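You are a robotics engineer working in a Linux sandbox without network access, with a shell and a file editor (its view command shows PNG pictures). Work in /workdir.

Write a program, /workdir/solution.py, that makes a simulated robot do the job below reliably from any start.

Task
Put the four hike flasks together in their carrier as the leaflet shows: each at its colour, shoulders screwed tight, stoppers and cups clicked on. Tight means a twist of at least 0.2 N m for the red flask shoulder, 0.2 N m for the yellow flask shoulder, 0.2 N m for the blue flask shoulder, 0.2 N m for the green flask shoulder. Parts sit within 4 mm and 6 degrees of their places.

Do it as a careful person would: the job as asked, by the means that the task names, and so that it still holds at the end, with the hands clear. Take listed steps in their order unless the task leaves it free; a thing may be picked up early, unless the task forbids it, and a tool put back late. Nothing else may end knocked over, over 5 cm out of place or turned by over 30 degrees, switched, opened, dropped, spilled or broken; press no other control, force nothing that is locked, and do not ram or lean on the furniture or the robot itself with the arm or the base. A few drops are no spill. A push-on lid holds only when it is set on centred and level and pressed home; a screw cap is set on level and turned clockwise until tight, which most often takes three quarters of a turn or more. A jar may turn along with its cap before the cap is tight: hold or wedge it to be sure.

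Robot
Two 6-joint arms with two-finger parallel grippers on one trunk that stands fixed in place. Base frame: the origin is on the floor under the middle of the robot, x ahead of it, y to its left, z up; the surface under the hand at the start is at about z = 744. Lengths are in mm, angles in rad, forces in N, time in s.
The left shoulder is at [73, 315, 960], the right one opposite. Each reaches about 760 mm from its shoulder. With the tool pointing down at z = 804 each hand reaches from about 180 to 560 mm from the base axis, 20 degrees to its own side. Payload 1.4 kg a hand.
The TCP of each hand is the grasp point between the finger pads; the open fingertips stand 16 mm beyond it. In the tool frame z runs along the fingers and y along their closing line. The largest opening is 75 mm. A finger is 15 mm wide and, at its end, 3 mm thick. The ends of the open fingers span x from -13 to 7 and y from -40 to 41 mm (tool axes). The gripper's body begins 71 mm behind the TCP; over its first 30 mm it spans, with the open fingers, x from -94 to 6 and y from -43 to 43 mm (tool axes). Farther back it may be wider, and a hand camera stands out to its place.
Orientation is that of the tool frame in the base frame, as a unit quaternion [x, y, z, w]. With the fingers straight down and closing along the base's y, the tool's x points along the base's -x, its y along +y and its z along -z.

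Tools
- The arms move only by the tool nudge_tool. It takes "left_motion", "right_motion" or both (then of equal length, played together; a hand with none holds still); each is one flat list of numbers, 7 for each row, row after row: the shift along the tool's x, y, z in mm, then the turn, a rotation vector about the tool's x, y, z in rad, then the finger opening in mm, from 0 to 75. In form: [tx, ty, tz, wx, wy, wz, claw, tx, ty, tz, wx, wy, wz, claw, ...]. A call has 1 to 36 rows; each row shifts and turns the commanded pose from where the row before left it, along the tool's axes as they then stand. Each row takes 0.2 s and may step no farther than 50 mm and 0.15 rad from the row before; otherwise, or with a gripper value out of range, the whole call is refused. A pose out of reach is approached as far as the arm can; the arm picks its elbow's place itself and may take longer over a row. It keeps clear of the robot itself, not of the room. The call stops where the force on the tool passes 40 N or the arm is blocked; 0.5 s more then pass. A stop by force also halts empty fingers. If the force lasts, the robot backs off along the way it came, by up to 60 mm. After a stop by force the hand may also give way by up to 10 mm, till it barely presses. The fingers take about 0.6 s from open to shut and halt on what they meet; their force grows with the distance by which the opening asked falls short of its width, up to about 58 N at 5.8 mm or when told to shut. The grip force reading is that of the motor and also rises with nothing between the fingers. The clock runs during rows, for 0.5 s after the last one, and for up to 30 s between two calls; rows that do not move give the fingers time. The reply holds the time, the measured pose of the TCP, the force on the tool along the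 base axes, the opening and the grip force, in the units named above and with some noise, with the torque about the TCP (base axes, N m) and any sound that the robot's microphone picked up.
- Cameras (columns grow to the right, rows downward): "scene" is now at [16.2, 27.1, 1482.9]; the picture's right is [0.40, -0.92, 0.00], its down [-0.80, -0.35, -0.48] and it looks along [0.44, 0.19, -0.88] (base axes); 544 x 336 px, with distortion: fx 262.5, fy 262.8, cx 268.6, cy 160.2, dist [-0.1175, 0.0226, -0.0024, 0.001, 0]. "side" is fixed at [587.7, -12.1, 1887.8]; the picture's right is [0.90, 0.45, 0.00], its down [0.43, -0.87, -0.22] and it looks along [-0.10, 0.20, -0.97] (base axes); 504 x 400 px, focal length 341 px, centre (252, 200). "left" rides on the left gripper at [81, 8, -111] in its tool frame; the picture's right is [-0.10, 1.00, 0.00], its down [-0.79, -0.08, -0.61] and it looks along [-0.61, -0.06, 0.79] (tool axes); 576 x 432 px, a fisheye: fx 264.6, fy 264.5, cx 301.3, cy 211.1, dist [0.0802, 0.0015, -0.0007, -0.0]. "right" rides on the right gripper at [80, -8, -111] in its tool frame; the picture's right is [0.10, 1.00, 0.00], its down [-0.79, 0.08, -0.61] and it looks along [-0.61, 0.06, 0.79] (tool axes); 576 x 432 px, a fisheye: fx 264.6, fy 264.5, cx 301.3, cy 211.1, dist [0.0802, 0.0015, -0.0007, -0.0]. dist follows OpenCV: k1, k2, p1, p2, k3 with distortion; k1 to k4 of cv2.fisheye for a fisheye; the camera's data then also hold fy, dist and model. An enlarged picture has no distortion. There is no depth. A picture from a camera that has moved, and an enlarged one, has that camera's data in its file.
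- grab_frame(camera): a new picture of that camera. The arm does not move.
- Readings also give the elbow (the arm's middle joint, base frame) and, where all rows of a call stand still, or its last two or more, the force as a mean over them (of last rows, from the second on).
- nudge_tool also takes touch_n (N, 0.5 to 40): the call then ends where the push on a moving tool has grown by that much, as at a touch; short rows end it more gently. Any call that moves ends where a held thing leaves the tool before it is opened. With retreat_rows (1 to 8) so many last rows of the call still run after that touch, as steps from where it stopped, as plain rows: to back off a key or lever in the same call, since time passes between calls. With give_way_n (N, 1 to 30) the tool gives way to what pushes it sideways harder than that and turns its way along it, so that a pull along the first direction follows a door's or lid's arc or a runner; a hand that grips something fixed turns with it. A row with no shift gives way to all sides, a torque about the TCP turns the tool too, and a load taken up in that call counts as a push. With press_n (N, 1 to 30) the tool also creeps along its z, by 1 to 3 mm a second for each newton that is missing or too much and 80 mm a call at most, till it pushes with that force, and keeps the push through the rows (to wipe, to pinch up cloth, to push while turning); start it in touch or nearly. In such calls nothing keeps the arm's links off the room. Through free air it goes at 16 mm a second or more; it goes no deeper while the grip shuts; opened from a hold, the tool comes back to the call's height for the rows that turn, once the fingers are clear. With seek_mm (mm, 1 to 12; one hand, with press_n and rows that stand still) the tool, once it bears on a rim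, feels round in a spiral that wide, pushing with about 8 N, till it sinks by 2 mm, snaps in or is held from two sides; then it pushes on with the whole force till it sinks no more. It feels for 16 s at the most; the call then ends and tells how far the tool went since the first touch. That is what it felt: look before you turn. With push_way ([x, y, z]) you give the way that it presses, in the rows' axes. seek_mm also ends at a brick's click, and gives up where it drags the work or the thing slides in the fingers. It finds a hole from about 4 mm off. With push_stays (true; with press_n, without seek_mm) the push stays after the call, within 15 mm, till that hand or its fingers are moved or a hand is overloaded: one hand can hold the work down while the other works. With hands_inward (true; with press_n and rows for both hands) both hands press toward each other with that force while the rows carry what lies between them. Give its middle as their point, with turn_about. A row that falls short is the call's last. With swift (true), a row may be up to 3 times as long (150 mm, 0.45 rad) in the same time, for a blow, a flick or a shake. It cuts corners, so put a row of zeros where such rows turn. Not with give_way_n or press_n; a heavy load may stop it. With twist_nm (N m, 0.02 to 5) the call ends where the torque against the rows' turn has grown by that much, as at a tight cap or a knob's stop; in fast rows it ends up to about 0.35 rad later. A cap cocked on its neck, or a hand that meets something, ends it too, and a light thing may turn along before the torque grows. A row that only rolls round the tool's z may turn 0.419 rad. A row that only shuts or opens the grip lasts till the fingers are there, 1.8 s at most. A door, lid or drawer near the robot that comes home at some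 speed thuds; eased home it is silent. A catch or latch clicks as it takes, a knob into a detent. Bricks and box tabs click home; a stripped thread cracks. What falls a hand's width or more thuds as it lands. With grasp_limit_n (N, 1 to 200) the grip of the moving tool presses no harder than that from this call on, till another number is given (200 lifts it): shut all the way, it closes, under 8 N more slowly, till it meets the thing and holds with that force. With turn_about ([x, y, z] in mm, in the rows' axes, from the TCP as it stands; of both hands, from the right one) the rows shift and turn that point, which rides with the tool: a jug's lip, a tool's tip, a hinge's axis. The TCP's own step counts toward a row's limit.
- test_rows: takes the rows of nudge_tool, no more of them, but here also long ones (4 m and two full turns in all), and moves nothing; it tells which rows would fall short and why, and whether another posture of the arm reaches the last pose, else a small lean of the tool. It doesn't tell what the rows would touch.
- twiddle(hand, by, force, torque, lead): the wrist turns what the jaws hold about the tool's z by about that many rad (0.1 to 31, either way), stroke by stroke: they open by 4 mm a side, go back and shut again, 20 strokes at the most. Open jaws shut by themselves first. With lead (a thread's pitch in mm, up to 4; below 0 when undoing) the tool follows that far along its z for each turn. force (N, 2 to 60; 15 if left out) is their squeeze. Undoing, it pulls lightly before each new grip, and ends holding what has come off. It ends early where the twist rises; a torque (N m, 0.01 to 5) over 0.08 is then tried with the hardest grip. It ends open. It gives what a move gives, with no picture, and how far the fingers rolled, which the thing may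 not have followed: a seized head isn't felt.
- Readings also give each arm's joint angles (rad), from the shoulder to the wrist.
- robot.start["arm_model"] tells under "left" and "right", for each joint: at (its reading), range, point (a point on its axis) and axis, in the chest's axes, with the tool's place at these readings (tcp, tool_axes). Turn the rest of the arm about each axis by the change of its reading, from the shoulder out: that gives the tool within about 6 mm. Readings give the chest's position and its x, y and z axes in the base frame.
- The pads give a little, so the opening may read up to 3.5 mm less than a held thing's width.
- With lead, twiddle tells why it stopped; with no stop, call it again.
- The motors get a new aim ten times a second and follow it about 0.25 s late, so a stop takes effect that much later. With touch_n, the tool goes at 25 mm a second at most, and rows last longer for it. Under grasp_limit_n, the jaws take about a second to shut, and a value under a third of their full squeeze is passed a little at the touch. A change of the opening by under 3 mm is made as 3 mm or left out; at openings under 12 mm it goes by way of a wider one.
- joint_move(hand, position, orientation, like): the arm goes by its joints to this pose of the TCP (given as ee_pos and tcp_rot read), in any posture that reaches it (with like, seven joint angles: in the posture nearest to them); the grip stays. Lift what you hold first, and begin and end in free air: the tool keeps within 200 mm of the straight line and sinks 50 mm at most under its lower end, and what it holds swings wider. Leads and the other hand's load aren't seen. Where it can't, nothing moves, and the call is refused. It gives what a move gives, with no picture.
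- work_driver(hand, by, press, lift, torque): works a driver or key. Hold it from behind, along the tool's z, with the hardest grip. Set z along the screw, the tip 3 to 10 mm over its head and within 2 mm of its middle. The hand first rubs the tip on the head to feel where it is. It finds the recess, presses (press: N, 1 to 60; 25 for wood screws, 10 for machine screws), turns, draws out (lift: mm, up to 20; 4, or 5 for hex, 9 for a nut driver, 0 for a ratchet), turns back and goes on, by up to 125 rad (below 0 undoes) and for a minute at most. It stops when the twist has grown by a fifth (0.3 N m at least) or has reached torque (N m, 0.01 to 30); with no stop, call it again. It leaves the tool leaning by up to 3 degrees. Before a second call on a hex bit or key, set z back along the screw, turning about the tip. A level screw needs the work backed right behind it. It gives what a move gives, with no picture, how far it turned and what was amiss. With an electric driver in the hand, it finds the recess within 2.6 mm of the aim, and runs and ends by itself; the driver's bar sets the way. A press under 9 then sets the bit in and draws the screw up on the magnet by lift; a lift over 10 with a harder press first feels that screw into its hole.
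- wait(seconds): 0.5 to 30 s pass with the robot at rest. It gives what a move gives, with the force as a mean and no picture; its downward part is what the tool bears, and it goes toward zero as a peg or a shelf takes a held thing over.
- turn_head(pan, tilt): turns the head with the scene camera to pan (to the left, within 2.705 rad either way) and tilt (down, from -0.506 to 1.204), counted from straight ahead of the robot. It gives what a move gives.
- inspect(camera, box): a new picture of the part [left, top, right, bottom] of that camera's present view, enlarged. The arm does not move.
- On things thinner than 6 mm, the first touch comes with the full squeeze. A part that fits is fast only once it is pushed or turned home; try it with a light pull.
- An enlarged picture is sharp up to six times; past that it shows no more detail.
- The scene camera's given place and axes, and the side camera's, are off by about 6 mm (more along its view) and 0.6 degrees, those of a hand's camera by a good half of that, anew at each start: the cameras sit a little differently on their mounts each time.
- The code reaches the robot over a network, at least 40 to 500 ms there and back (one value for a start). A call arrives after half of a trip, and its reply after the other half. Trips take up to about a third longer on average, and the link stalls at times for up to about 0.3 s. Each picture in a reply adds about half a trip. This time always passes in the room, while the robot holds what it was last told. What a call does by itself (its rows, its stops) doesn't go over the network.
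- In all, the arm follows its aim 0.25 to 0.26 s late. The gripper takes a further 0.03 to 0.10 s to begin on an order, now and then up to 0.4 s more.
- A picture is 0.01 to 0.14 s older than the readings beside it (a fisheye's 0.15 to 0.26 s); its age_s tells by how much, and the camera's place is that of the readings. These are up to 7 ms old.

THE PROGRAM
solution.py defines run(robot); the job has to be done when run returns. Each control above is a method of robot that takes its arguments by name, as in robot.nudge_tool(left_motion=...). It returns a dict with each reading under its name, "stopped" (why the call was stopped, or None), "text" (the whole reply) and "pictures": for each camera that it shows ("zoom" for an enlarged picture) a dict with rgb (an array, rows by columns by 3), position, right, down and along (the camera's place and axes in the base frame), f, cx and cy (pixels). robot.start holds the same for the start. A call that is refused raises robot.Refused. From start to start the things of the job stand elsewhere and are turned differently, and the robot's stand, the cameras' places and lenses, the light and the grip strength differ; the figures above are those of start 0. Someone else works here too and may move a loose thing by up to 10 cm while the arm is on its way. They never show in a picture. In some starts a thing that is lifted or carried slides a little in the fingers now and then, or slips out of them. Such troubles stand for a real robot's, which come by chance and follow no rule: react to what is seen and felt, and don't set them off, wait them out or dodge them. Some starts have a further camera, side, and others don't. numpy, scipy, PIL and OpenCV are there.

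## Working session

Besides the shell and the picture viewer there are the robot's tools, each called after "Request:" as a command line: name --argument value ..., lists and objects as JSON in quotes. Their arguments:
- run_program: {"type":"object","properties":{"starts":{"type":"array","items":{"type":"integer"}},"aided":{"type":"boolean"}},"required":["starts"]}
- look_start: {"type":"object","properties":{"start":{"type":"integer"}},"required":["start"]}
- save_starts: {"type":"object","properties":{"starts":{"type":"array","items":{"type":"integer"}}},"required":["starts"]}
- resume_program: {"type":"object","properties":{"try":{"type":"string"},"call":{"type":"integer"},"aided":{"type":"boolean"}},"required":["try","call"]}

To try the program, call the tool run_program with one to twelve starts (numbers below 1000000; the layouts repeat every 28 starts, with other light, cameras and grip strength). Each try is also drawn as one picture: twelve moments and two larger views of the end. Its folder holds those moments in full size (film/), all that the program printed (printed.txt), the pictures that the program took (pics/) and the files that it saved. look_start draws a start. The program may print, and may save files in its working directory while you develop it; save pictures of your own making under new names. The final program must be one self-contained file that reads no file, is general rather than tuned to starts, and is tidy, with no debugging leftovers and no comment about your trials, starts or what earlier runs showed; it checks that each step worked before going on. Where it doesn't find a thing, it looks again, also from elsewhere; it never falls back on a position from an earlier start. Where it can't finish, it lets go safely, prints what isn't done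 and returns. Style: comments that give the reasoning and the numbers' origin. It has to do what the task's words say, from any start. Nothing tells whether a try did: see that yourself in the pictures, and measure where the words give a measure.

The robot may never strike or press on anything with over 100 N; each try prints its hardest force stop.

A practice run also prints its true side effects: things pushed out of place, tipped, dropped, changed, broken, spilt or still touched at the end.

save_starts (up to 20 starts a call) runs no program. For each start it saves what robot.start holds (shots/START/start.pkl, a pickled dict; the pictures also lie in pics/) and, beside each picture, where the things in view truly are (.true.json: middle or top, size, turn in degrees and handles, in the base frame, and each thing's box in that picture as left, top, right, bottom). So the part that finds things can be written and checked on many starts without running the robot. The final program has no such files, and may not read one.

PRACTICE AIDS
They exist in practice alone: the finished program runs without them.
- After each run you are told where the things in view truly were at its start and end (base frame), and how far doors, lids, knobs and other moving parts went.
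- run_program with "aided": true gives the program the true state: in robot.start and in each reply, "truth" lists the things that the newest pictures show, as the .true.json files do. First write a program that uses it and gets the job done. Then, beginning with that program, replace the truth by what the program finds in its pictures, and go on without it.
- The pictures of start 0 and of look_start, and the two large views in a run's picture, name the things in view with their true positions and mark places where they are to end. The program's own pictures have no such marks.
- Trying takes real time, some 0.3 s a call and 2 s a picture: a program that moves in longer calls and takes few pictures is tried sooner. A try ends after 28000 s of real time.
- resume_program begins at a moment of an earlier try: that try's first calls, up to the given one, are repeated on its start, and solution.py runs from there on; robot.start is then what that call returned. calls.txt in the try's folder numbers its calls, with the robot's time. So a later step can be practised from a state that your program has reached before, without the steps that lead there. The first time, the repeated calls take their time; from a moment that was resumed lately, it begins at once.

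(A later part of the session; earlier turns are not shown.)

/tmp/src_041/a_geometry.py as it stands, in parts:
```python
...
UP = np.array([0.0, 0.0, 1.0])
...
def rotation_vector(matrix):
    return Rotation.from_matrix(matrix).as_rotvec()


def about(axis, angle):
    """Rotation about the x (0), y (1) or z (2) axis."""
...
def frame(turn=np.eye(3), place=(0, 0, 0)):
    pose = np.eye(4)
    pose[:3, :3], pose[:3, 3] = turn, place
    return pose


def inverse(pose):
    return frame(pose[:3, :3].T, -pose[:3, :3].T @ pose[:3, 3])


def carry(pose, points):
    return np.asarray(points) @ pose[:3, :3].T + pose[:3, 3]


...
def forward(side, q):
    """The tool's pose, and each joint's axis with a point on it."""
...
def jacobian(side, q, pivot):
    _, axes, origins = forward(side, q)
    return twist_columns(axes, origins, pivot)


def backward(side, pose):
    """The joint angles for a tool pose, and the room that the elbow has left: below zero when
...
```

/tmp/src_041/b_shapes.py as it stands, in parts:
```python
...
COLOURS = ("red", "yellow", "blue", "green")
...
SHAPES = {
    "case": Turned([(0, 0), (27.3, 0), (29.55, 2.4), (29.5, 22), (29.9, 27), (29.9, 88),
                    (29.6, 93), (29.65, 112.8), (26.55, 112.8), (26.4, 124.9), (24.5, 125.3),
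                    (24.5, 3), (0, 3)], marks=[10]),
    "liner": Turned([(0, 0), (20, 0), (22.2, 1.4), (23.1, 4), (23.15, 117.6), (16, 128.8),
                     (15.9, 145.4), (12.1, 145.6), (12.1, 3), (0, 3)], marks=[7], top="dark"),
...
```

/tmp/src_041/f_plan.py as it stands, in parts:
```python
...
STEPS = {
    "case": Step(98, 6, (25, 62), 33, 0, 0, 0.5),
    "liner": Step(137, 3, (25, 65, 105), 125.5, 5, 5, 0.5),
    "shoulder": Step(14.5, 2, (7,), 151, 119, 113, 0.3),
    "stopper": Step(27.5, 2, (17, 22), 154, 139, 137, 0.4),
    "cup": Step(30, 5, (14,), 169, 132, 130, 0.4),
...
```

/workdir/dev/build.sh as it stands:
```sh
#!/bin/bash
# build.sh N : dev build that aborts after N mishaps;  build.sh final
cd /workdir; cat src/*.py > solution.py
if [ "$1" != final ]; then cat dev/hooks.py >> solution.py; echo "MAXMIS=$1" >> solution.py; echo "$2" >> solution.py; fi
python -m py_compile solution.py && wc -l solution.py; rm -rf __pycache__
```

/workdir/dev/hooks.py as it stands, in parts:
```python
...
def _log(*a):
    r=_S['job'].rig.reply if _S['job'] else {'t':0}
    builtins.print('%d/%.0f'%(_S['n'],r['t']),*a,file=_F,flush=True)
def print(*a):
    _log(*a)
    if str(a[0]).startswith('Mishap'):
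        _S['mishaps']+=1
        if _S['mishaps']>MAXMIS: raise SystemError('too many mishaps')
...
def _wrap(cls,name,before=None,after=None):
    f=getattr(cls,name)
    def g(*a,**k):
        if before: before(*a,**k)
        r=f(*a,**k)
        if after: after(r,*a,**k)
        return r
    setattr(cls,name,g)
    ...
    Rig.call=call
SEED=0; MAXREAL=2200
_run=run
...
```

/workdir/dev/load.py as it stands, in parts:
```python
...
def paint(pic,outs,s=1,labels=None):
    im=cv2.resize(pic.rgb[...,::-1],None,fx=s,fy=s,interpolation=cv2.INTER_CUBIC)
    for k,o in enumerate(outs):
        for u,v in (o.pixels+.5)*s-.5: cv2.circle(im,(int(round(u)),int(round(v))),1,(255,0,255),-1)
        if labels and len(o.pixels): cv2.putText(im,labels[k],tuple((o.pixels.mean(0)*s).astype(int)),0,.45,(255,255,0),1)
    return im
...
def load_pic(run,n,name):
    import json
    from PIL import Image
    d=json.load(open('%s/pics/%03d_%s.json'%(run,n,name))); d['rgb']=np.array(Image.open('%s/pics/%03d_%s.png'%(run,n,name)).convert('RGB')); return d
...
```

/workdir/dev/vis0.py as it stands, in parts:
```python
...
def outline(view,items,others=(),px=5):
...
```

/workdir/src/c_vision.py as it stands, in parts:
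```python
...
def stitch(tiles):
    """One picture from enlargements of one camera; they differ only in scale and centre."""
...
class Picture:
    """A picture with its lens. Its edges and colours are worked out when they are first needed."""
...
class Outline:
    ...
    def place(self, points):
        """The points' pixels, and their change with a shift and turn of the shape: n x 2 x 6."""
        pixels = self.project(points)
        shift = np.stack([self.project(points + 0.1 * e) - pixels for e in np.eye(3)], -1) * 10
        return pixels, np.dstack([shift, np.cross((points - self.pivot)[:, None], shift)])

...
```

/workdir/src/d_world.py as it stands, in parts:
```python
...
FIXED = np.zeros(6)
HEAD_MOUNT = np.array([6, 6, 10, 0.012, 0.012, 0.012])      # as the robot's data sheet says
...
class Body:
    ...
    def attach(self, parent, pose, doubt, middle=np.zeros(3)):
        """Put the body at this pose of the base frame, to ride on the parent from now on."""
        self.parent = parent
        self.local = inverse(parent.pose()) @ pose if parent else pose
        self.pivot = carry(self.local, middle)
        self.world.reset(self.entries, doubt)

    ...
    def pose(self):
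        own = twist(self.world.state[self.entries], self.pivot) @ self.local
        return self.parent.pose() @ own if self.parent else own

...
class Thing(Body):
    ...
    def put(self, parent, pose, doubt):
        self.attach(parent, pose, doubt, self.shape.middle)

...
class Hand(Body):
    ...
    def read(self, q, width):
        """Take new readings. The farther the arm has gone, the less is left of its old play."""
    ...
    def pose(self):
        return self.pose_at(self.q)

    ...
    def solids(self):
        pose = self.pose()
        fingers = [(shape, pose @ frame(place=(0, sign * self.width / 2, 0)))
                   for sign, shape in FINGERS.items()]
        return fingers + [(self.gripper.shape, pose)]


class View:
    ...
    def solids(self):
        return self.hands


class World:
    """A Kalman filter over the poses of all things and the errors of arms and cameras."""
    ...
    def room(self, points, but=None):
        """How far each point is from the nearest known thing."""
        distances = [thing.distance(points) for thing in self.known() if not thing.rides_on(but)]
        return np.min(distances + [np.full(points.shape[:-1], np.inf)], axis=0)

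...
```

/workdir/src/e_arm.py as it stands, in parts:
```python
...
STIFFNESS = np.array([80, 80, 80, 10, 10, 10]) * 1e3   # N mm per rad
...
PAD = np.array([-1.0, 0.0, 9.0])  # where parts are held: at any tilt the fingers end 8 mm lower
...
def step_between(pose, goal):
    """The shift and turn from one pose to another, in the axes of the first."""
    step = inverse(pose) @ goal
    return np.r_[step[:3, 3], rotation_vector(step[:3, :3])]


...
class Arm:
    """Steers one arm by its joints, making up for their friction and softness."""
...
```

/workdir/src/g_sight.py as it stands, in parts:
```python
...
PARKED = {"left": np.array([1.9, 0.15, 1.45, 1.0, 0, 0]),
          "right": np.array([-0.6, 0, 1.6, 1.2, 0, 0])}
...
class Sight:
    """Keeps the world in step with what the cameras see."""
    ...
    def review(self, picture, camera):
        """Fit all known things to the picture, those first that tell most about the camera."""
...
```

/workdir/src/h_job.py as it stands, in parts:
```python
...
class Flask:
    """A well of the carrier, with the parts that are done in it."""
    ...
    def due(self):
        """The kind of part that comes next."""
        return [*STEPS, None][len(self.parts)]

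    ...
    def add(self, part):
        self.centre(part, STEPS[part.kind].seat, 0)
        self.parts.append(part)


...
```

View /workdir/runs/043_start14/film.png

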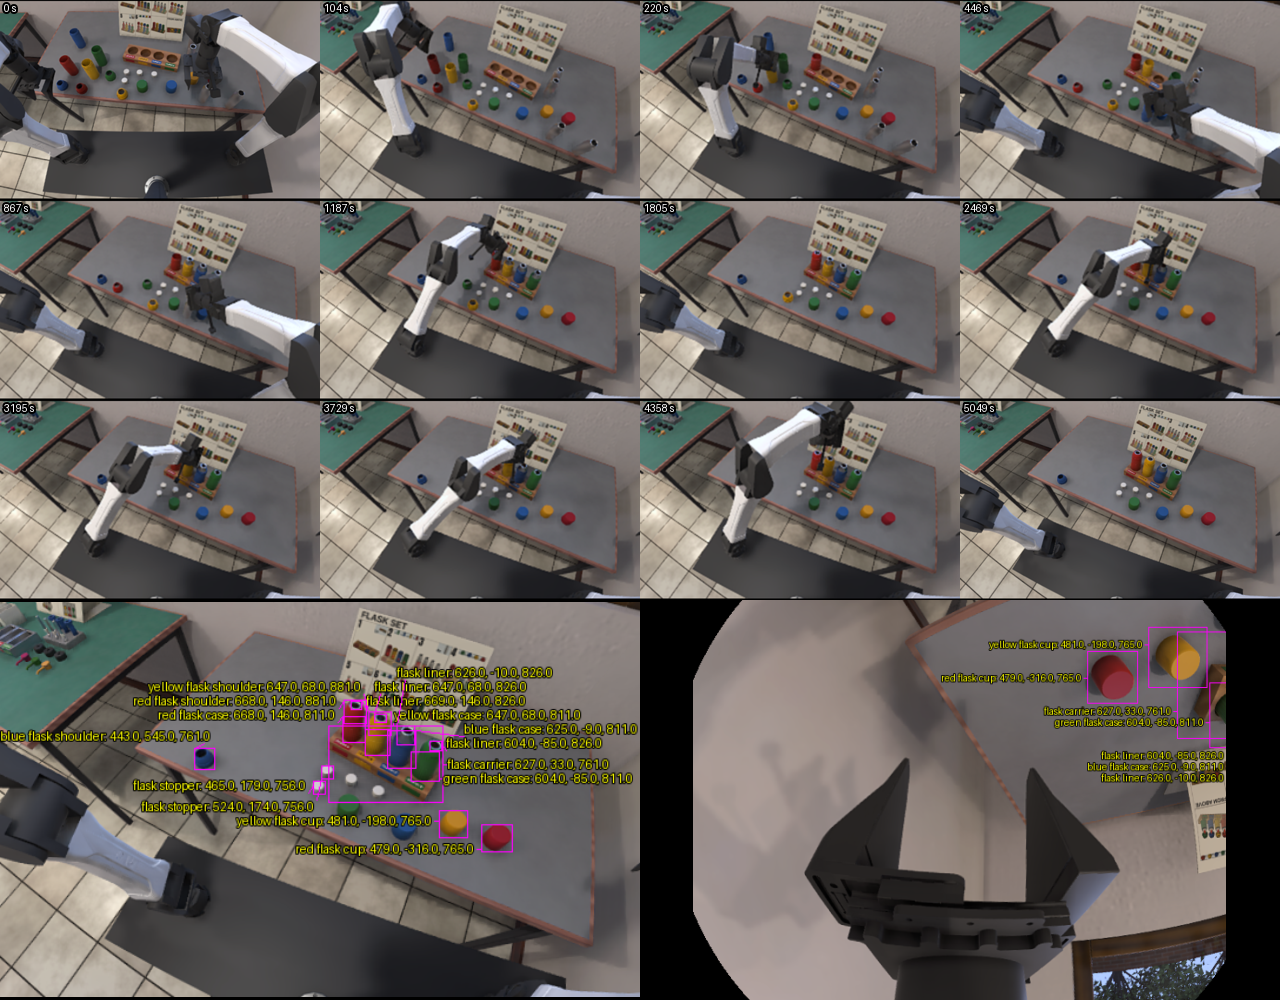

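View /workdir/runs/043_start16/film.png

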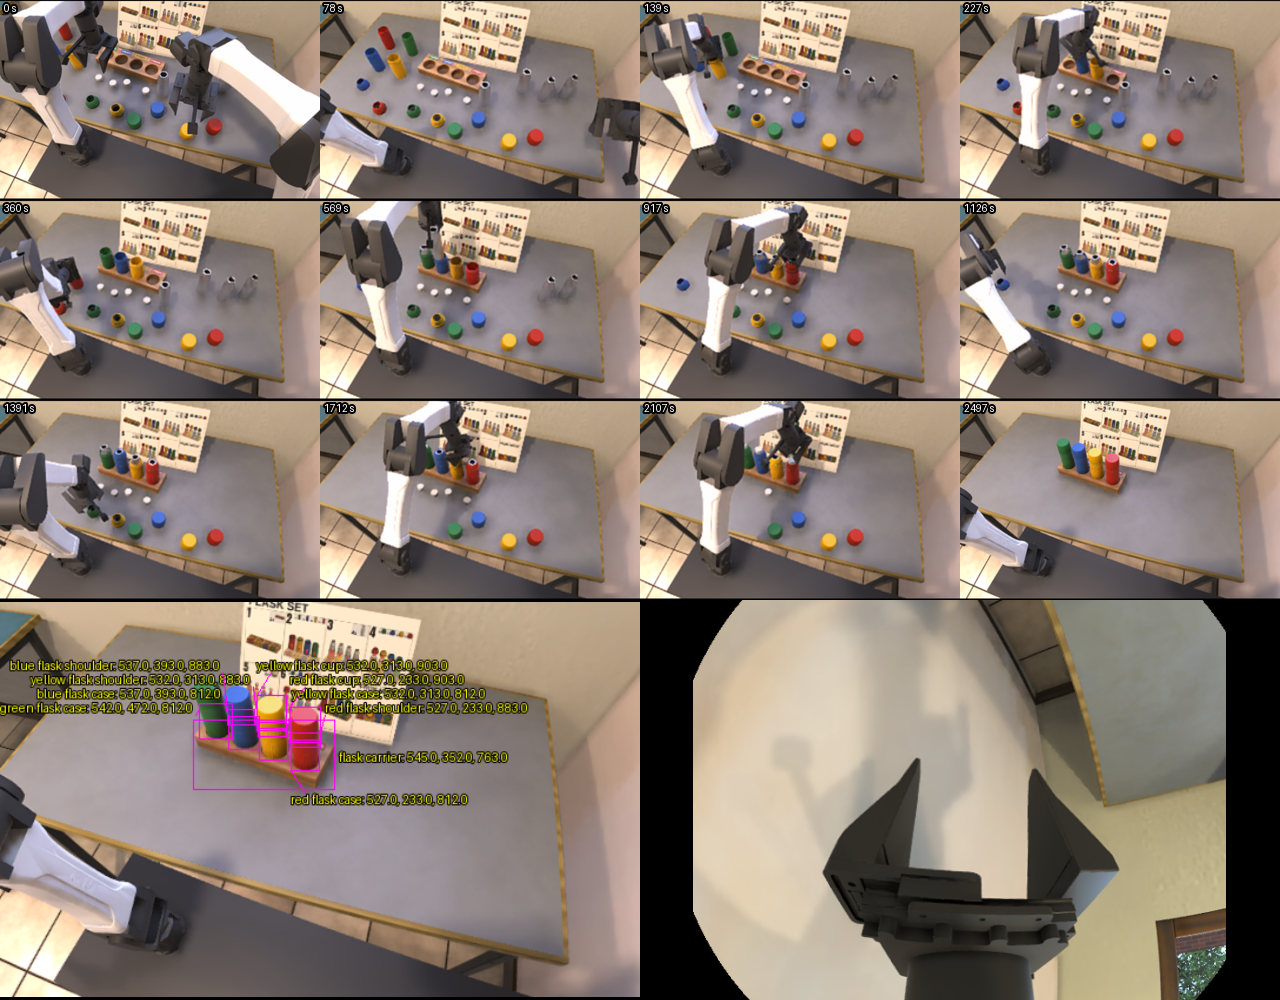

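```bash
cd /workdir; grep -v -E "^[0-9]+ [0-9.]+ s [a-z_]+$" runs/043_start14/calls.txt | cut -c1-200 | head -40; ls runs/043_start14/pics | wc -l; grep -n turn_head runs/043_start14/calls.txt; tail -20 runs/043_start16/calls.txt
```

```text
750
5:5 13.5 s turn_head
739:739 1805.3 s turn_head
958:958 2267.9 s turn_head
1191:1191 2782.9 s turn_head
1571:1571 3508.0 s turn_head
1857:1857 4114.7 s turn_head
1958:1958 4342.6 s turn_head
2327:2327 5047.8 s turn_head
903 2466.2 s nudge_tool
904 2470.2 s nudge_tool
905 2474.1 s nudge_tool
906 2478.1 s nudge_tool
907 2479.6 s nudge_tool
908 2481.8 s nudge_tool
909 2484.3 s nudge_tool
910 2484.6 s grab_frame
911 2486.0 s joint_move
912 2492.8 s nudge_tool
913 2494.0 s turn_head
914 2494.2 s inspect
915 2494.6 s inspect
916 2495.0 s inspect
917 2495.3 s inspect
918 2495.7 s inspect
919 2496.1 s inspect
920 2496.5 s inspect
921 2496.8 s inspect
922 2497.2 s inspect
```

```bash
cd /workdir; diff solution.py /tmp/final_v1.py && echo same; sed -n 748,960p runs/043_start14/calls.txt | awk '{printf "%s:%s:%s ", $1,$2,substr($4,1,4)}' | fold -w 200; echo; ls runs/043_start14/pics | grep png | tr '\n' ' ' | fold -w 200 | sed -n 8,20p; ls runs/043_start16/pics | grep png | tail -12
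```

```text
same
748:1806.4:insp 749:1815.9:join 750:1823.7:nudg 751:1823.8:grab 752:1827.9:nudg 753:1830.5:nudg 754:1833.9:nudg 755:1834.0:grab 756:1837.9:nudg 757:1841.3:nudg 758:1842.9:nudg 759:1844.9:nudg 760:1845
.9:join 761:1849.9:nudg 762:1850.0:grab 763:1850.7:grab 764:1853.0:nudg 765:1856.4:nudg 766:1859.8:nudg 767:1859.9:grab 768:1865.9:nudg 769:1870.9:nudg 770:1874.8:nudg 771:1876.4:nudg 772:1877.8:nudg 
773:1879.4:nudg 774:1880.2:join 775:1883.2:nudg 776:1883.3:grab 777:1887.2:nudg 778:1890.7:nudg 779:1894.0:nudg 780:1895.7:nudg 781:1898.5:nudg 782:1899.8:nudg 783:1901.4:nudg 784:1902.2:join 785:1905
.2:nudg 786:1905.3:grab 787:1909.2:nudg 788:1910.8:nudg 789:1913.7:nudg 790:1915.1:nudg 791:1916.7:nudg 792:1917.5:join 793:1920.5:nudg 794:1920.6:grab 795:1924.6:nudg 796:1928.0:nudg 797:1929.5:nudg 
798:1932.3:nudg 799:1933.8:nudg 800:1935.8:nudg 801:1936.6:join 802:1939.5:nudg 803:1939.6:grab 804:1943.7:nudg 805:1947.0:nudg 806:1950.5:nudg 807:1952.1:nudg 808:1954.9:nudg 809:1956.3:nudg 810:1958
.3:nudg 811:1959.2:join 812:1962.2:nudg 813:1962.2:grab 814:1966.2:nudg 815:1967.8:nudg 816:1970.6:nudg 817:1972.0:nudg 818:1974.0:nudg 819:1974.8:join 820:1977.8:nudg 821:1977.9:grab 822:1981.9:nudg 
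823:1985.3:nudg 824:1986.9:nudg 825:1989.7:nudg 826:1991.1:nudg 827:1992.7:nudg 828:1993.5:join 829:1996.5:nudg 830:1996.6:grab 831:2000.6:nudg 832:2004.0:nudg 833:2007.4:nudg 834:2009.0:nudg 835:2011
.8:nudg 836:2013.2:nudg 837:2014.8:nudg 838:2015.6:join 839:2018.6:nudg 840:2018.7:grab 841:2022.7:nudg 842:2024.3:nudg 843:2027.2:nudg 844:2028.6:nudg 845:2030.2:nudg 846:2031.0:join 847:2034.0:nudg 
848:2034.1:grab 849:2037.8:nudg 850:2039.4:nudg 851:2042.4:nudg 852:2043.8:nudg 853:2045.4:nudg 854:2046.2:join 855:2049.2:nudg 856:2049.3:grab 857:2053.0:nudg 858:2056.4:nudg 859:2059.7:nudg 860:2063
.2:nudg 861:2064.9:nudg 862:2067.7:nudg 863:2069.1:nudg 864:2071.1:nudg 865:2071.9:join 866:2074.9:nudg 867:2075.0:grab 868:2078.9:nudg 869:2082.3:nudg 870:2085.7:nudg 871:2087.3:nudg 872:2090.1:nudg 
873:2091.5:nudg 874:2093.1:nudg 875:2093.9:join 876:2096.9:nudg 877:2097.0:grab 878:2101.0:nudg 879:2104.4:nudg 880:2106.0:nudg 881:2108.8:nudg 882:2110.2:nudg 883:2111.8:nudg 884:2112.7:join 885:2115
.7:nudg 886:2115.8:grab 887:2119.7:nudg 888:2121.3:nudg 889:2124.1:nudg 890:2125.5:nudg 891:2127.1:nudg 892:2127.9:join 893:2130.9:nudg 894:2130.9:grab 895:2135.0:nudg 896:2136.6:nudg 897:2139.3:nudg 
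898:2140.7:nudg 899:2142.8:nudg 900:2143.6:join 901:2146.6:nudg 902:2146.7:grab 903:2150.6:nudg 904:2152.1:nudg 905:2154.9:nudg 906:2156.3:nudg 907:2158.1:nudg 908:2158.8:join 909:2162.0:nudg 910:2162
.0:grab 911:2166.1:nudg 912:2169.6:nudg 913:2171.2:nudg 914:2174.0:nudg 915:2175.4:nudg 916:2177.4:nudg 917:2178.2:join 918:2181.2:nudg 919:2181.3:grab 920:2185.3:nudg 921:2188.6:nudg 922:2192.0:nudg 
923:2193.6:nudg 924:2196.4:nudg 925:2197.8:nudg 926:2199.8:nudg 927:2200.8:join 928:2203.9:nudg 929:2204.0:grab 930:2208.0:nudg 931:2209.6:nudg 932:2212.4:nudg 933:2213.8:nudg 934:2215.4:nudg 935:2216
.2:join 936:2219.2:nudg 937:2219.3:grab 938:2223.3:nudg 939:2224.8:nudg 940:2227.7:nudg 941:2229.1:nudg 942:2231.1:nudg 943:2231.9:join 944:2234.9:nudg 945:2235.0:grab 946:2238.9:nudg 947:2240.5:nudg 
948:2244.9:nudg 949:2245.7:join 950:2247.2:nudg 951:2249.2:nudg 952:2251.8:nudg 953:2253.2:nudg 954:2255.4:nudg 955:2256.3:join 956:2264.1:nudg 957:2266.8:nudg 958:2267.9:turn 959:2268.0:insp 960:2268
.1:insp 
left.png 1465_left.png 146_left.png 1473_left.png 1483_left.png 1491_left.png 1499_left.png 149_left.png 1507_left.png 1515_left.png 1524_left.png 1533_left.png 1541_left.png 1549_left.png 1557_left.p
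ng 155_left.png 1568_left.png 1578_left.png 1586_left.png 1594_left.png 1602_left.png 160_left.png 1612_left.png 1620_left.png 1628_left.png 1646_zoom.png 1647_zoom.png 1648_zoom.png 1649_zoom.png 164
_left.png 1650_zoom.png 1651_zoom.png 1652_zoom.png 1653_zoom.png 1654_zoom.png 1658_left.png 1662_left.png 1670_left.png 1679_left.png 167_left.png 1690_left.png 1699_left.png 1710_left.png 1719_left
.png 1730_left.png 1741_left.png 1749_left.png 174_left.png 1758_left.png 176_left.png 1771_left.png 1780_left.png 1793_left.png 1804_left.png 1812_left.png 1821_left.png 1830_left.png 1843_left.png 1
853_left.png 185_left.png 1861_left.png 1874_left.png 1883_left.png 1891_left.png 189_left.png 1900_left.png 1912_left.png 1920_left.png 1935_zoom.png 1936_zoom.png 1937_zoom.png 1938_zoom.png 1939_zo
om.png 1940_zoom.png 1941_zoom.png 1942_zoom.png 1943_zoom.png 1947_left.png 194_left.png 1955_left.png 1962_left.png 1975_left.png 1988_left.png 1998_left.png 2007_left.png 201_left.png 2020_left.png
 2037_zoom.png 2038_zoom.png 2039_zoom.png 2040_zoom.png 2041_zoom.png 2042_zoom.png 2043_zoom.png 2044_zoom.png 2045_zoom.png 2050_left.png 2055_left.png 2063_left.png 206_left.png 2073_left.png 2081
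_left.png 2090_left.png 2098_left.png 2106_left.png 2115_left.png 2123_left.png 212_left.png 2131_left.png 2139_left.png 2147_left.png 2155_left.png 2166_left.png 2176_left.png 2184_left.png 2193_left
.png 219_right.png 2201_left.png 2211_left.png 2220_left.png 2230_left.png 2239_left.png 223_right.png 2248_left.png 2256_left.png 2266_left.png 2275_left.png 2284_left.png 228_right.png 2293_left.png
 229_right.png 2303_left.png 2311_left.png 2319_left.png 2328_left.png 2336_left.png 2346_left.png 2354_left.png 235_right.png 2363_left.png 2376_left.png 237_right.png 2384_left.png 2392_left.png 240
9_zoom.png 2410_zoom.png 2411_zoom.png 2412_zoom.png 2413_zoom.png 2414_zoom.png 2415_zoom.png 2416_zoom.png 2417_zoom.png 246_right.png 249_right.png 255_right.png 261_right.png 262_right.png 266_rig
ht.png 268_right.png 277_right.png 284_left.png 289_left.png 297_left.png 298_left.png 303_left.png 306_left.png 315_left.png 321_right.png 327_right.png 332_right.png 337_right.png 343_right.png 349_
left.png 354_left.png 360_left.png 361_left.png 365_left.png 367_left.png 375_left.png 382_right.png 387_right.png 393_right.png 399_right.png 404_right.png 410_left.png 416_left.png 421_left.png 422_
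965_left.png
967_left.png
978_left.png
982_zoom.png
983_zoom.png
984_zoom.png
985_zoom.png
986_zoom.png
987_zoom.png
988_zoom.png
989_zoom.png
990_zoom.png
```

```bash
cd /workdir; grep -l "was blocked" runs/*/log.txt runs/*/printed.txt | tr '\n' ' '; cat > dev/q14.py <<'E'
exec(open('dev/load.py').read())
import json
def tool_of(run,n,side):
    d=json.load(open('%s/pics/%03d_%s.json'%(run,n,side)))
    cam=frame(Rotation.from_matrix(np.column_stack([d['right'],d['down'],d['along']])).as_matrix(),d['position'])
    s=1 if side=='left' else -1
    mount=frame(Rotation.from_matrix(np.column_stack([[-.1*s,.995,0],[-.79,-.08*s,-.61],[-.61,-.06*s,.79]])).as_matrix(),[80.5,8*s,-111])
    return cam@inverse(mount)
if __name__=='__main__':
  run='runs/043_start14'
  for p in sorted(glob.glob(run+'/pics/*.json'),key=lambda p:int(os.path.basename(p).split('_')[0])):
    n,side=os.path.basename(p)[:-5].split('_'); n=int(n)
    if side in('left','right') and n>440 and n%70<9:
        T=tool_of(run,n,side); q,_=backward(side,T)
        lead=-28*jacobian(side,q,carry(T,PAD))[2]/STIFFNESS
        st=step_between(T,forward(side,q+lead)[0])
        print(n,side,T[:3,3].round(),'tilt %.2f'%np.arccos(-T[2,2]),q,'lead',lead,'%.0f mm %.2f rad'%(np.linalg.norm(st[:3]),np.linalg.norm(st[3:])))
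E
python dev/q14.py
```

```text
runs/043_start14/printed.txt 492 left [660. 148. 896.] tilt 0.83 [-0.28  0.88  1.08  0.36 -0.18 -0.21] lead [0.   0.21 0.14 0.43 0.04 0.  ] 250 mm 0.78 rad
562 left [663. 145. 894.] tilt 0.84 [-0.29  0.9   1.06  0.36 -0.18 -0.21] lead [0.   0.21 0.14 0.43 0.04 0.  ] 253 mm 0.79 rad
632 left [384.  -3. 805.] tilt 0.26 [-0.75  0.73  1.51  0.66  0.12  0.43] lead [ 0.    0.15  0.09  0.06 -0.01  0.  ] 106 mm 0.29 rad
637 left [381.  -1. 774.] tilt 0.25 [-0.75  0.8   1.54  0.58  0.12  0.45] lead [ 0.    0.15  0.08  0.05 -0.01  0.  ] 104 mm 0.28 rad
702 right [604. -96. 894.] tilt 0.76 [ 0.26  0.9   0.97  0.69 -0.51 -0.68] lead [-0.    0.2   0.12  0.29  0.15  0.  ] 198 mm 0.63 rad
770 right [606. -93. 897.] tilt 0.76 [ 0.26  0.9   0.96  0.68 -0.51 -0.67] lead [-0.    0.2   0.13  0.3   0.14  0.  ] 201 mm 0.64 rad
912 left [640.  66. 898.] tilt 0.83 [-0.46  1.    0.84  0.57 -0.43 -0.49] lead [0.   0.21 0.14 0.38 0.11 0.01] 236 mm 0.74 rad
984 left [639.  65. 896.] tilt 0.84 [-0.47  0.99  0.86  0.55 -0.43 -0.49] lead [0.   0.21 0.14 0.38 0.11 0.01] 237 mm 0.74 rad
1051 left [640.  68. 901.] tilt 0.84 [-0.46  0.99  0.85  0.56 -0.43 -0.49] lead [0.   0.21 0.14 0.38 0.11 0.01] 236 mm 0.74 rad
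1125 left [641.  68. 893.] tilt 0.82 [-0.46  1.01  0.83  0.57 -0.42 -0.49] lead [0.   0.21 0.14 0.37 0.11 0.01] 236 mm 0.73 rad
1196 left [641.  68. 899.] tilt 0.83 [-0.46  1.    0.84  0.56 -0.42 -0.49] lead [0.   0.21 0.14 0.38 0.11 0.01] 237 mm 0.74 rad
1332 left [639.  64. 892.] tilt 0.92 [-0.48  0.93  1.04  0.35 -0.48 -0.46] lead [0.   0.21 0.14 0.41 0.12 0.01] 250 mm 0.78 rad
1473 left [638.  67. 893.] tilt 0.92 [-0.48  0.92  1.06  0.34 -0.48 -0.46] lead [0.   0.21 0.14 0.42 0.12 0.  ] 250 mm 0.78 rad
1541 left [638.  66. 891.] tilt 0.92 [-0.48  0.93  1.04  0.35 -0.48 -0.46] lead [0.   0.21 0.14 0.41 0.12 0.  ] 249 mm 0.77 rad
1612 left [638.  65. 890.] tilt 0.92 [-0.48  0.92  1.06  0.34 -0.48 -0.46] lead [0.   0.21 0.14 0.41 0.12 0.  ] 250 mm 0.78 rad
1758 left [638.  65. 892.] tilt 0.81 [-0.48  1.15  0.55  0.81 -0.53 -0.66] lead [0.   0.21 0.13 0.32 0.15 0.01] 220 mm 0.68 rad
1821 left [640.  63. 894.] tilt 0.82 [-0.49  1.15  0.53  0.81 -0.54 -0.67] lead [0.   0.21 0.13 0.33 0.15 0.01] 221 mm 0.69 rad
1891 left [637.  63. 888.] tilt 0.81 [-0.49  1.14  0.57  0.79 -0.55 -0.67] lead [0.   0.21 0.13 0.32 0.15 0.01] 220 mm 0.68 rad
1962 left [638.  66. 891.] tilt 0.91 [-0.51  1.02  0.85  0.54 -0.62 -0.64] lead [0.   0.21 0.13 0.36 0.17 0.01] 234 mm 0.72 rad
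2106 left [642.  65. 891.] tilt 0.83 [-0.46  1.03  0.8   0.58 -0.43 -0.49] lead [0.   0.21 0.14 0.37 0.11 0.01] 237 mm 0.73 rad
2176 left [641.  65. 895.] tilt 0.83 [-0.46  1.02  0.81  0.58 -0.42 -0.49] lead [0.   0.21 0.14 0.38 0.11 0.01] 237 mm 0.74 rad
2248 left [642.  64. 897.] tilt 0.83 [-0.46  1.02  0.79  0.6  -0.42 -0.49] lead [0.   0.21 0.14 0.38 0.11 0.01] 236 mm 0.73 rad
2311 left [641.  65. 891.] tilt 0.82 [-0.46  1.02  0.81  0.58 -0.42 -0.49] lead [0.   0.21 0.13 0.37 0.11 0.01] 236 mm 0.73 rad
2384 left [643.  64. 897.] tilt 0.83 [-0.46  1.02  0.79  0.58 -0.42 -0.49] lead [0.   0.21 0.14 0.38 0.11 0.01] 238 mm 0.74 rad
```

```bash
cd /workdir; cat > dev/q16.py <<'E'
exec(open('dev/load.py').read())
run='runs/043_start16'
Z=sorted(int(os.path.basename(p).split('_')[0]) for p in glob.glob(run+'/pics/*_zoom.png'))
print(Z)
pic=Picture(stitch([load_pic(run,k,'zoom') for k in Z[-9:]]))
cv2.imwrite('/tmp/e16.png',pic.rgb[...,::-1]); print(pic.size)
for seed in range(4):
  W=World(); W.random=np.random.default_rng(seed); W.covariance*=1e-4; W.table.attach(None,frame(place=743*UP),FIXED)
  for s in W.hands: W.hands[s].q=PARKED[s]
  W.carrier.put(W.table,frame(about(2,np.radians(86.5)),(545,352,743)),np.r_[1,1,0,0,0,.003])
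  for f in [Flask(W,c) for c in COLOURS]:
    for k in STEPS:
        p=next(p for p in W.parts if p.kind==k and not p.parent and p.colour in (f.colour,'grey')); f.add(p)
  W.head.attach(None,pic.pose_read,HEAD_MOUNT)
  class R: world=W
  S=Sight(R); S.calibrated.add(W.head)
  M=S.review(pic,W.head)
  print(seed,[(str(t),round(m.score,2),round(m.outline.share,2),m.good) for t,m in M.items() if m.visible])
  if not seed: cv2.imwrite('/tmp/e16.png',paint(pic,[m.outline for m in M.values() if m.visible]))
E
python dev/q16.py
```

```text
[8, 9, 10, 11, 12, 13, 14, 15, 16, 982, 983, 984, 985, 986, 987, 988, 989, 990]
[1614  981]
0 [('carrier', np.float64(0.39), np.float64(0.49), np.False_), ('red case', np.float64(1.0), np.float64(0.39), np.True_), ('yellow case', 0.0, np.float64(0.25), False), ('blue case', np.float64(0.65), np.float64(0.5), np.True_), ('red cup', np.float64(0.3), np.float64(0.65), np.False_), ('yellow cup', np.float64(0.31), np.float64(1.0), np.False_), ('red shoulder', 0.0, np.float64(0.11), False), ('blue cup', np.float64(0.38), np.float64(0.68), np.False_), ('yellow shoulder', 0.0, np.float64(0.11), False), ('green cup', np.float64(0.06), np.float64(0.65), np.False_), ('blue shoulder', np.float64(0.38), np.float64(0.62), np.False_), ('green shoulder', 0.0, np.float64(0.21), False)]
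1 [('carrier', np.float64(0.39), np.float64(0.49), np.False_), ('red case', np.float64(1.0), np.float64(0.39), np.True_), ('yellow case', 0.0, np.float64(0.24), False), ('blue case', np.float64(0.65), np.float64(0.5), np.True_), ('red cup', np.float64(0.3), np.float64(0.65), np.False_), ('yellow cup', np.float64(0.35), np.float64(1.0), np.False_), ('red shoulder', 0.0, np.float64(0.1), False), ('blue cup', np.float64(0.38), np.float64(0.68), np.False_), ('yellow shoulder', 0.0, np.float64(0.08), False), ('green cup', np.float64(0.06), np.float64(0.65), np.False_), ('blue shoulder', np.float64(0.32), np.float64(0.69), np.False_), ('green shoulder', 0.0, np.float64(0.19), False)]
2 [('carrier', np.float64(0.39), np.float64(0.49), np.False_), ('red case', np.float64(0.98), np.float64(0.39), np.True_), ('yellow case', np.float64(0.89), np.float64(0.39), np.True_), ('blue case', np.float64(0.65), np.float64(0.5), np.True_), ('red cup', np.float64(0.28), np.float64(0.64), np.False_), ('yellow cup', np.float64(0.24), np.float64(0.68), np.False_), ('red shoulder', 0.0, np.float64(0.13), False), ('blue cup', np.float64(0.37), np.float64(0.68), np.False_), ('yellow shoulder', 0.0, np.float64(0.15), False), ('green cup', np.float64(0.05), np.float64(0.65), np.False_), ('blue shoulder', np.float64(0.35), np.float64(0.62), np.False_), ('green shoulder', 0.0, np.float64(0.21), False)]
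3 [('carrier', np.float64(0.39), np.float64(0.49), np.False_), ('red case', np.float64(1.0), np.float64(0.39), np.True_), ('yellow case', np.float64(0.89), np.float64(0.39), np.True_), ('blue case', np.float64(0.65), np.float64(0.5), np.True_), ('red cup', np.float64(0.47), np.float64(0.63), np.False_), ('yellow cup', np.float64(0.23), np.float64(0.64), np.False_), ('red shoulder', 0.0, np.float64(0.12), False), ('blue cup', np.float64(0.32), np.float64(0.68), np.False_), ('yellow shoulder', 0.0, np.float64(0.13), False), ('green cup', np.float64(0.05), np.float64(0.65), np.False_), ('blue shoulder', 0.0, np.float64(0.18), False), ('green shoulder', 0.0, np.float64(0.12), False)]
```

```bash
cd /workdir; python - <<'E'
import cv2
im=cv2.imread('/tmp/e16.png'); cv2.imwrite('/tmp/e16c.png',cv2.resize(im[130:560,430:930],None,fx=2,fy=2,interpolation=cv2.INTER_CUBIC))
E
```

```text
(no output)
```

View /tmp/e16c.png

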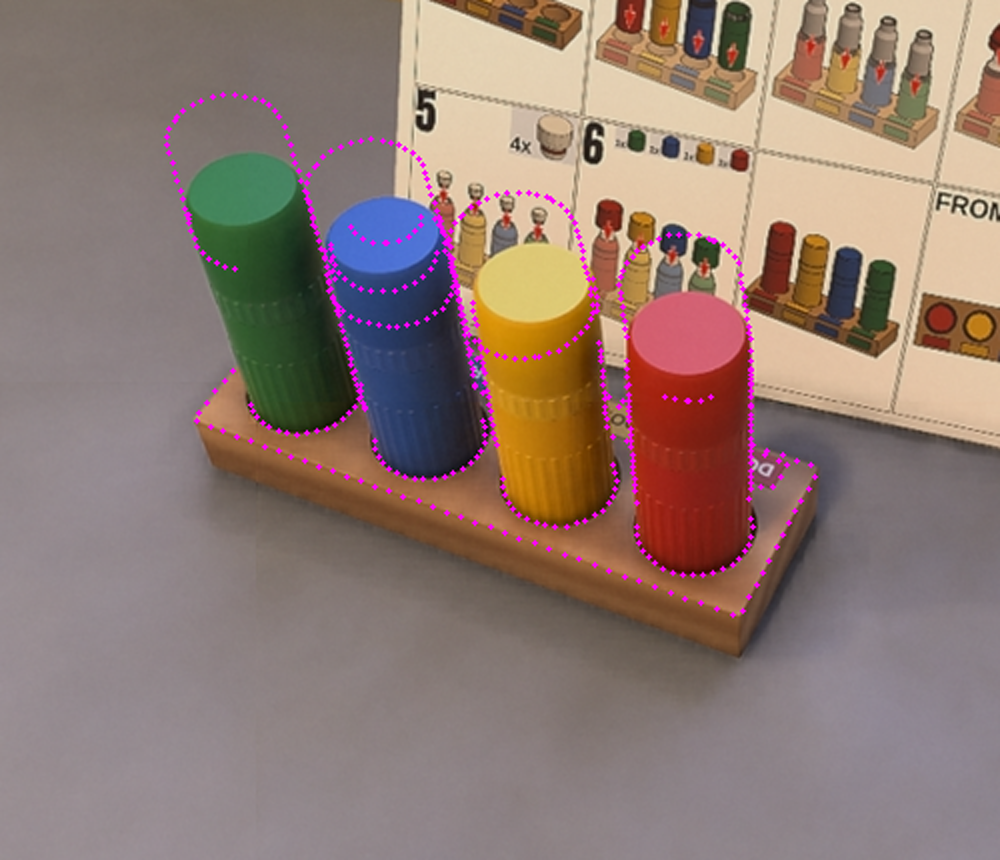

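```bash
cd /workdir; python - <<'E'
p='dev/hooks.py'; s=open(p).read()
s=s.replace("SEED=0; MAXREAL=2200","""def neighbours():
    "dev only: plan as if the other wells were filled"
    def a(r,room,hand,*k):
        p=_S.get('part')
        if _S['job'] and _S['job'].flasks[0].due() in('shoulder','stopper','cup'):
            for c in COLOURS:
                if c not in [f.colour for f in _S['job'].flasks]:
                    for kind in('case','shoulder'): room.solids.append((SHAPES[kind],inverse(Flask(hand.world,c).place(STEPS[kind].seat))))
    _wrap(Room,'__init__',after=a)
_follow=Arm.follow
def _fol(a,path,speed=.9,force=0):
    q0=a.hand.q; P0=a.hand.pose()
    try: _follow(a,path,speed,force)
    finally:
        if force>10:
            r=a.rig.reply
            with np.printoptions(precision=2): _log('  HARD',force,'q0',q0,'goal',path[-1]-q0,'went',a.hand.q-q0,'lead',a.lead(path[-1],force),'pad',carry(a.hand.pose(),PAD)-carry(P0,PAD),'turn',rotation_vector(a.hand.pose()[:3,:3]@P0[:3,:3].T),r[a.side+'_wrist_force'],r[a.side+'_torque'])
Arm.follow=_fol
SEED=0; MAXREAL=2200""")
open(p,'w').write(s)
E
dev/build.sh 0 "only('yellow'); neighbours(); upto('shoulder')"
```

```text
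2202 solution.py
```

Request:
run_program --starts '[14,42]' --aided true

```text
start 14: the program ran to its end; ended at 787 s after 373 calls; force stops 0; side effects: none; picture: runs/044_start14/film.png
truly, at the start (base frame, mm): flask carrier middle [627.0, 33.0, 761.0], turned -105.0 degrees; red flask case middle [542.0, 502.0, 804.0], turned 140.0 degrees; flask liner middle [598.0, -187.0, 814.0], turned 117.0 degrees; yellow flask case middle [514.0, 367.0, 804.0], turned -13.0 degrees; flask liner middle [683.0, -203.0, 814.0], turned 69.0 degrees; blue flask case middle [759.0, 508.0, 804.0], turned -22.0 degrees; flask liner middle [326.0, -377.0, 814.0], turned -8.0 degrees; green flask case middle [607.0, 334.0, 804.0], turned -73.0 degrees; flask liner middle [359.0, -234.0, 814.0], turned 113.0 degrees; red flask shoulder middle [422.0, 421.0, 761.0], turned -4.0 degrees; flask stopper middle [465.0, 179.0, 756.0], turned -84.0 degrees; red flask cup middle [479.0, -316.0, 765.0], turned 10.0 degrees; yellow flask shoulder middle [388.0, 187.0, 761.0], turned 71.0 degrees; flask stopper middle [524.0, 174.0, 756.0], turned -86.0 degrees; yellow flask cup middle [481.0, -198.0, 765.0], turned 14.0 degrees; blue flask shoulder middle [443.0, 545.0, 761.0], turned 66.0 degrees
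truly, at the end (base frame, mm): flask carrier middle [627.0, 33.0, 761.0], turned -105.0 degrees; red flask case middle [542.0, 502.0, 804.0], turned 140.0 degrees; flask liner middle [598.0, -187.0, 814.0], turned 117.0 degrees; yellow flask case middle [646.0, 70.0, 811.0], turned -84.0 degrees; flask liner middle [683.0, -203.0, 814.0], turned 69.0 degrees; blue flask case middle [759.0, 508.0, 804.0], turned -22.0 degrees; flask liner middle [326.0, -377.0, 814.0], turned -8.0 degrees; green flask case middle [607.0, 334.0, 804.0], turned -73.0 degrees; flask liner middle [647.0, 70.0, 826.0], turned 105.0 degrees; red flask shoulder middle [422.0, 421.0, 761.0], turned -4.0 degrees; flask stopper middle [465.0, 179.0, 756.0], turned -84.0 degrees; red flask cup middle [479.0, -316.0, 765.0], turned 10.0 degrees; yellow flask shoulder middle [646.0, 70.0, 881.0], turned 25.0 degrees; flask stopper middle [524.0, 174.0, 756.0], turned -86.0 degrees; yellow flask cup middle [481.0, -198.0, 765.0], turned 14.0 degrees; blue flask shoulder middle [443.0, 545.0, 761.0], turned 66.0 degrees
too many mishaps
[2] mishaps 1 real 577 cpu 64 MB 346 1 1 2

start 42: the program ran to its end; ended at 790 s after 377 calls; force stops 0; side effects: none; picture: runs/044_start42/film.png
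truly, at the start (base frame, mm): flask carrier middle [627.0, 33.0, 769.0], turned -105.0 degrees; red flask case middle [542.0, 502.0, 812.0], turned 140.0 degrees; flask liner middle [598.0, -187.0, 822.0], turned 117.0 degrees; yellow flask case middle [514.0, 367.0, 812.0], turned -13.0 degrees; flask liner middle [683.0, -203.0, 822.0], turned 69.0 degrees; blue flask case middle [759.0, 508.0, 812.0], turned -22.0 degrees; flask liner middle [326.0, -377.0, 822.0], turned -8.0 degrees; green flask case middle [607.0, 334.0, 812.0], turned -73.0 degrees; flask liner middle [359.0, -234.0, 822.0], turned 113.0 degrees; red flask shoulder middle [422.0, 421.0, 769.0], turned -4.0 degrees; flask stopper middle [465.0, 179.0, 764.0], turned -84.0 degrees; red flask cup middle [479.0, -316.0, 773.0], turned 10.0 degrees; yellow flask shoulder middle [388.0, 187.0, 769.0], turned 71.0 degrees; flask stopper middle [524.0, 174.0, 764.0], turned -86.0 degrees; yellow flask cup middle [481.0, -198.0, 773.0], turned 14.0 degrees; blue flask shoulder middle [443.0, 545.0, 769.0], turned 66.0 degrees
truly, at the end (base frame, mm): flask carrier middle [627.0, 33.0, 769.0], turned -105.0 degrees; red flask case middle [542.0, 502.0, 812.0], turned 140.0 degrees; flask liner middle [598.0, -187.0, 822.0], turned 117.0 degrees; yellow flask case middle [648.0, 70.0, 819.0], turned -86.0 degrees; flask liner middle [683.0, -203.0, 822.0], turned 69.0 degrees; blue flask case middle [759.0, 508.0, 812.0], turned -22.0 degrees; flask liner middle [326.0, -377.0, 822.0], turned -8.0 degrees; green flask case middle [607.0, 334.0, 812.0], turned -73.0 degrees; flask liner middle [648.0, 70.0, 834.0], turned 92.0 degrees; red flask shoulder middle [422.0, 421.0, 769.0], turned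 -4.0 degrees; flask stopper middle [465.0, 179.0, 764.0], turned -84.0 degrees; red flask cup middle [479.0, -316.0, 773.0], turned 10.0 degrees; yellow flask shoulder middle [648.0, 70.0, 889.0], turned 29.0 degrees; flask stopper middle [524.0, 174.0, 764.0], turned -86.0 degrees; yellow flask cup middle [481.0, -198.0, 773.0], turned 14.0 degrees; blue flask shoulder middle [443.0, 545.0, 769.0], turned 66.0 degrees
too many mishaps
[2] mishaps 1 real 614 cpu 69 MB 352 1 1 2
```

```bash
cd /workdir; for s in 14 42; do grep MOVE runs/044_start$s/log.txt | grep -v TRUE; tail -9 runs/044_start$s/log.txt | cut -c1-330; tail -12 runs/044_start$s/calls.txt | tr '\n' ';'; echo; done
```

```text
49/110 MOVE yellow case -> yellow left tilt 0.7 cost 2.1 real 87
75/170 MOVE liner -> yellow left tilt 0.9 cost 5.1 real 131
109/246 MOVE yellow shoulder -> yellow left tilt 0.8 cost 14.4 real 195
356/749   look 5/5 yellow shoulder est[647.  67. 879.] err[-1.  -0.7 -2.5] tilt 0.0/0
357/753   settle x1 [-0.4  1.1 -0.8] [ -2.  -7. -12.   4.  -3.  -2.]
358/755   closed 57.8 pad in part [-0.3 -0.  13.7] yellow shoulder est[647.  68. 880.] err[-1.1 -0.6 -2.4] tilt 0.1/0
364/764   look 5/5 yellow shoulder est[647.  69. 880.] err[-1.5 -0.5 -2.4] tilt 0.0/0
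367/774   settle x3 [0.3 0.1 0.8] [ 1. -7. -2. -3. -0.  0.]
368/776   closed 58.6 pad in part [ 0.2 -0.  15.3] yellow shoulder est[646.  69. 880.] err[-1.6  1.3 -2.3] tilt 0.2/1
369/780   TEXT nudge_tool ['stops so far: 1', 'stopped in row 13 (left hand): the arm was blocked; the commanded pose is now the measured one'] [-3.1, 0.0, 3.1] [-0.1, 0.2, -0.2]
369/780   HARD 28 q0 [-0.44  0.94  1.    0.41 -0.3  -0.33] goal [ 0.09 -0.05  0.09 -0.09  0.44  0.44] went [ 0.09 -0.05  0.1  -0.08  0.41  0.38] lead [ 0.    0.21  0.14  0.42 -0.03  0.  ] pad [-2.28  2.31 -3.63] turn [-0.01  0.02 -0.47] [-3.1, 0.0, 3.1] [0.07, 0.18, 0.01]
373/787 Mishap: the left arm stopped in row 13 (left hand): the arm was blocked; the commanded pose is now the measured one.
362 761.2 s joint_move;363 763.8 s nudge_tool;364 763.9 s grab_frame;365 767.7 s nudge_tool;366 771.1 s nudge_tool;367 774.5 s nudge_tool;368 776.1 s nudge_tool;369 779.9 s nudge_tool;370 780.7 s joint_move;371 782.1 s nudge_tool;372 784.1 s nudge_tool;373 786.7 s nudge_tool;
49/109 MOVE yellow case -> yellow left tilt 0.8 cost 2.4 real 90
77/174 MOVE liner -> yellow left tilt 1.0 cost 5.5 real 142
116/267 MOVE yellow shoulder -> yellow left tilt 0.8 cost 14.4 real 230
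362/760   look 5/5 yellow shoulder est[643.  68. 888.] err[-4.6 -1.4 -1.3] tilt 0.1/0
363/764   settle x1 [1.4 0.2 1.8] [-2. -1.  4. -3. -2. -1.]
364/766   closed 58.5 pad in part [ 1.4  0.  16.3] yellow shoulder est[644.  68. 888.] err[-4.5 -1.2 -2.3] tilt 0.4/0
370/774   look 4/5 yellow shoulder est[643.  67. 888.] err[-4.1 -1.  -1.2] tilt 0.1/0
371/778   settle x1 [-0.6  0.1 -1. ] [-1.  1. -3.  2.  0.  2.]
372/780   closed 58.2 pad in part [-0.7 -0.  13.5] yellow shoulder est[643.  67. 888.] err[-5.2 -1.  -2.2] tilt 0.1/0
373/783   TEXT nudge_tool ['stops so far: 1', 'stopped in row 13 (left hand): the arm was blocked; the commanded pose is now the measured one'] [-2.8, 1.5, 3.7] [0.1, 0.1, 0.7]
373/783   HARD 28 q0 [-0.44  0.93  1.    0.41 -0.3  -0.33] goal [ 0.1  -0.04  0.09 -0.09  0.45  0.44] went [ 0.09 -0.04  0.09 -0.08  0.41  0.39] lead [ 0.    0.21  0.14  0.42 -0.03 -0.  ] pad [-0.75  4.21 -3.76] turn [-0.01  0.02 -0.46] [-2.8, 1.5, 3.7] [0.01, 0.01, 0.01]
377/790 Mishap: the left arm stopped in row 13 (left hand): the arm was blocked; the commanded pose is now the measured one.
366 769.2 s nudge_tool;367 770.8 s nudge_tool;368 771.5 s joint_move;369 774.1 s nudge_tool;370 774.1 s grab_frame;371 777.9 s nudge_tool;372 779.5 s nudge_tool;373 783.2 s nudge_tool;374 784.0 s joint_move;375 785.3 s nudge_tool;376 787.3 s nudge_tool;377 789.9 s nudge_tool;
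```

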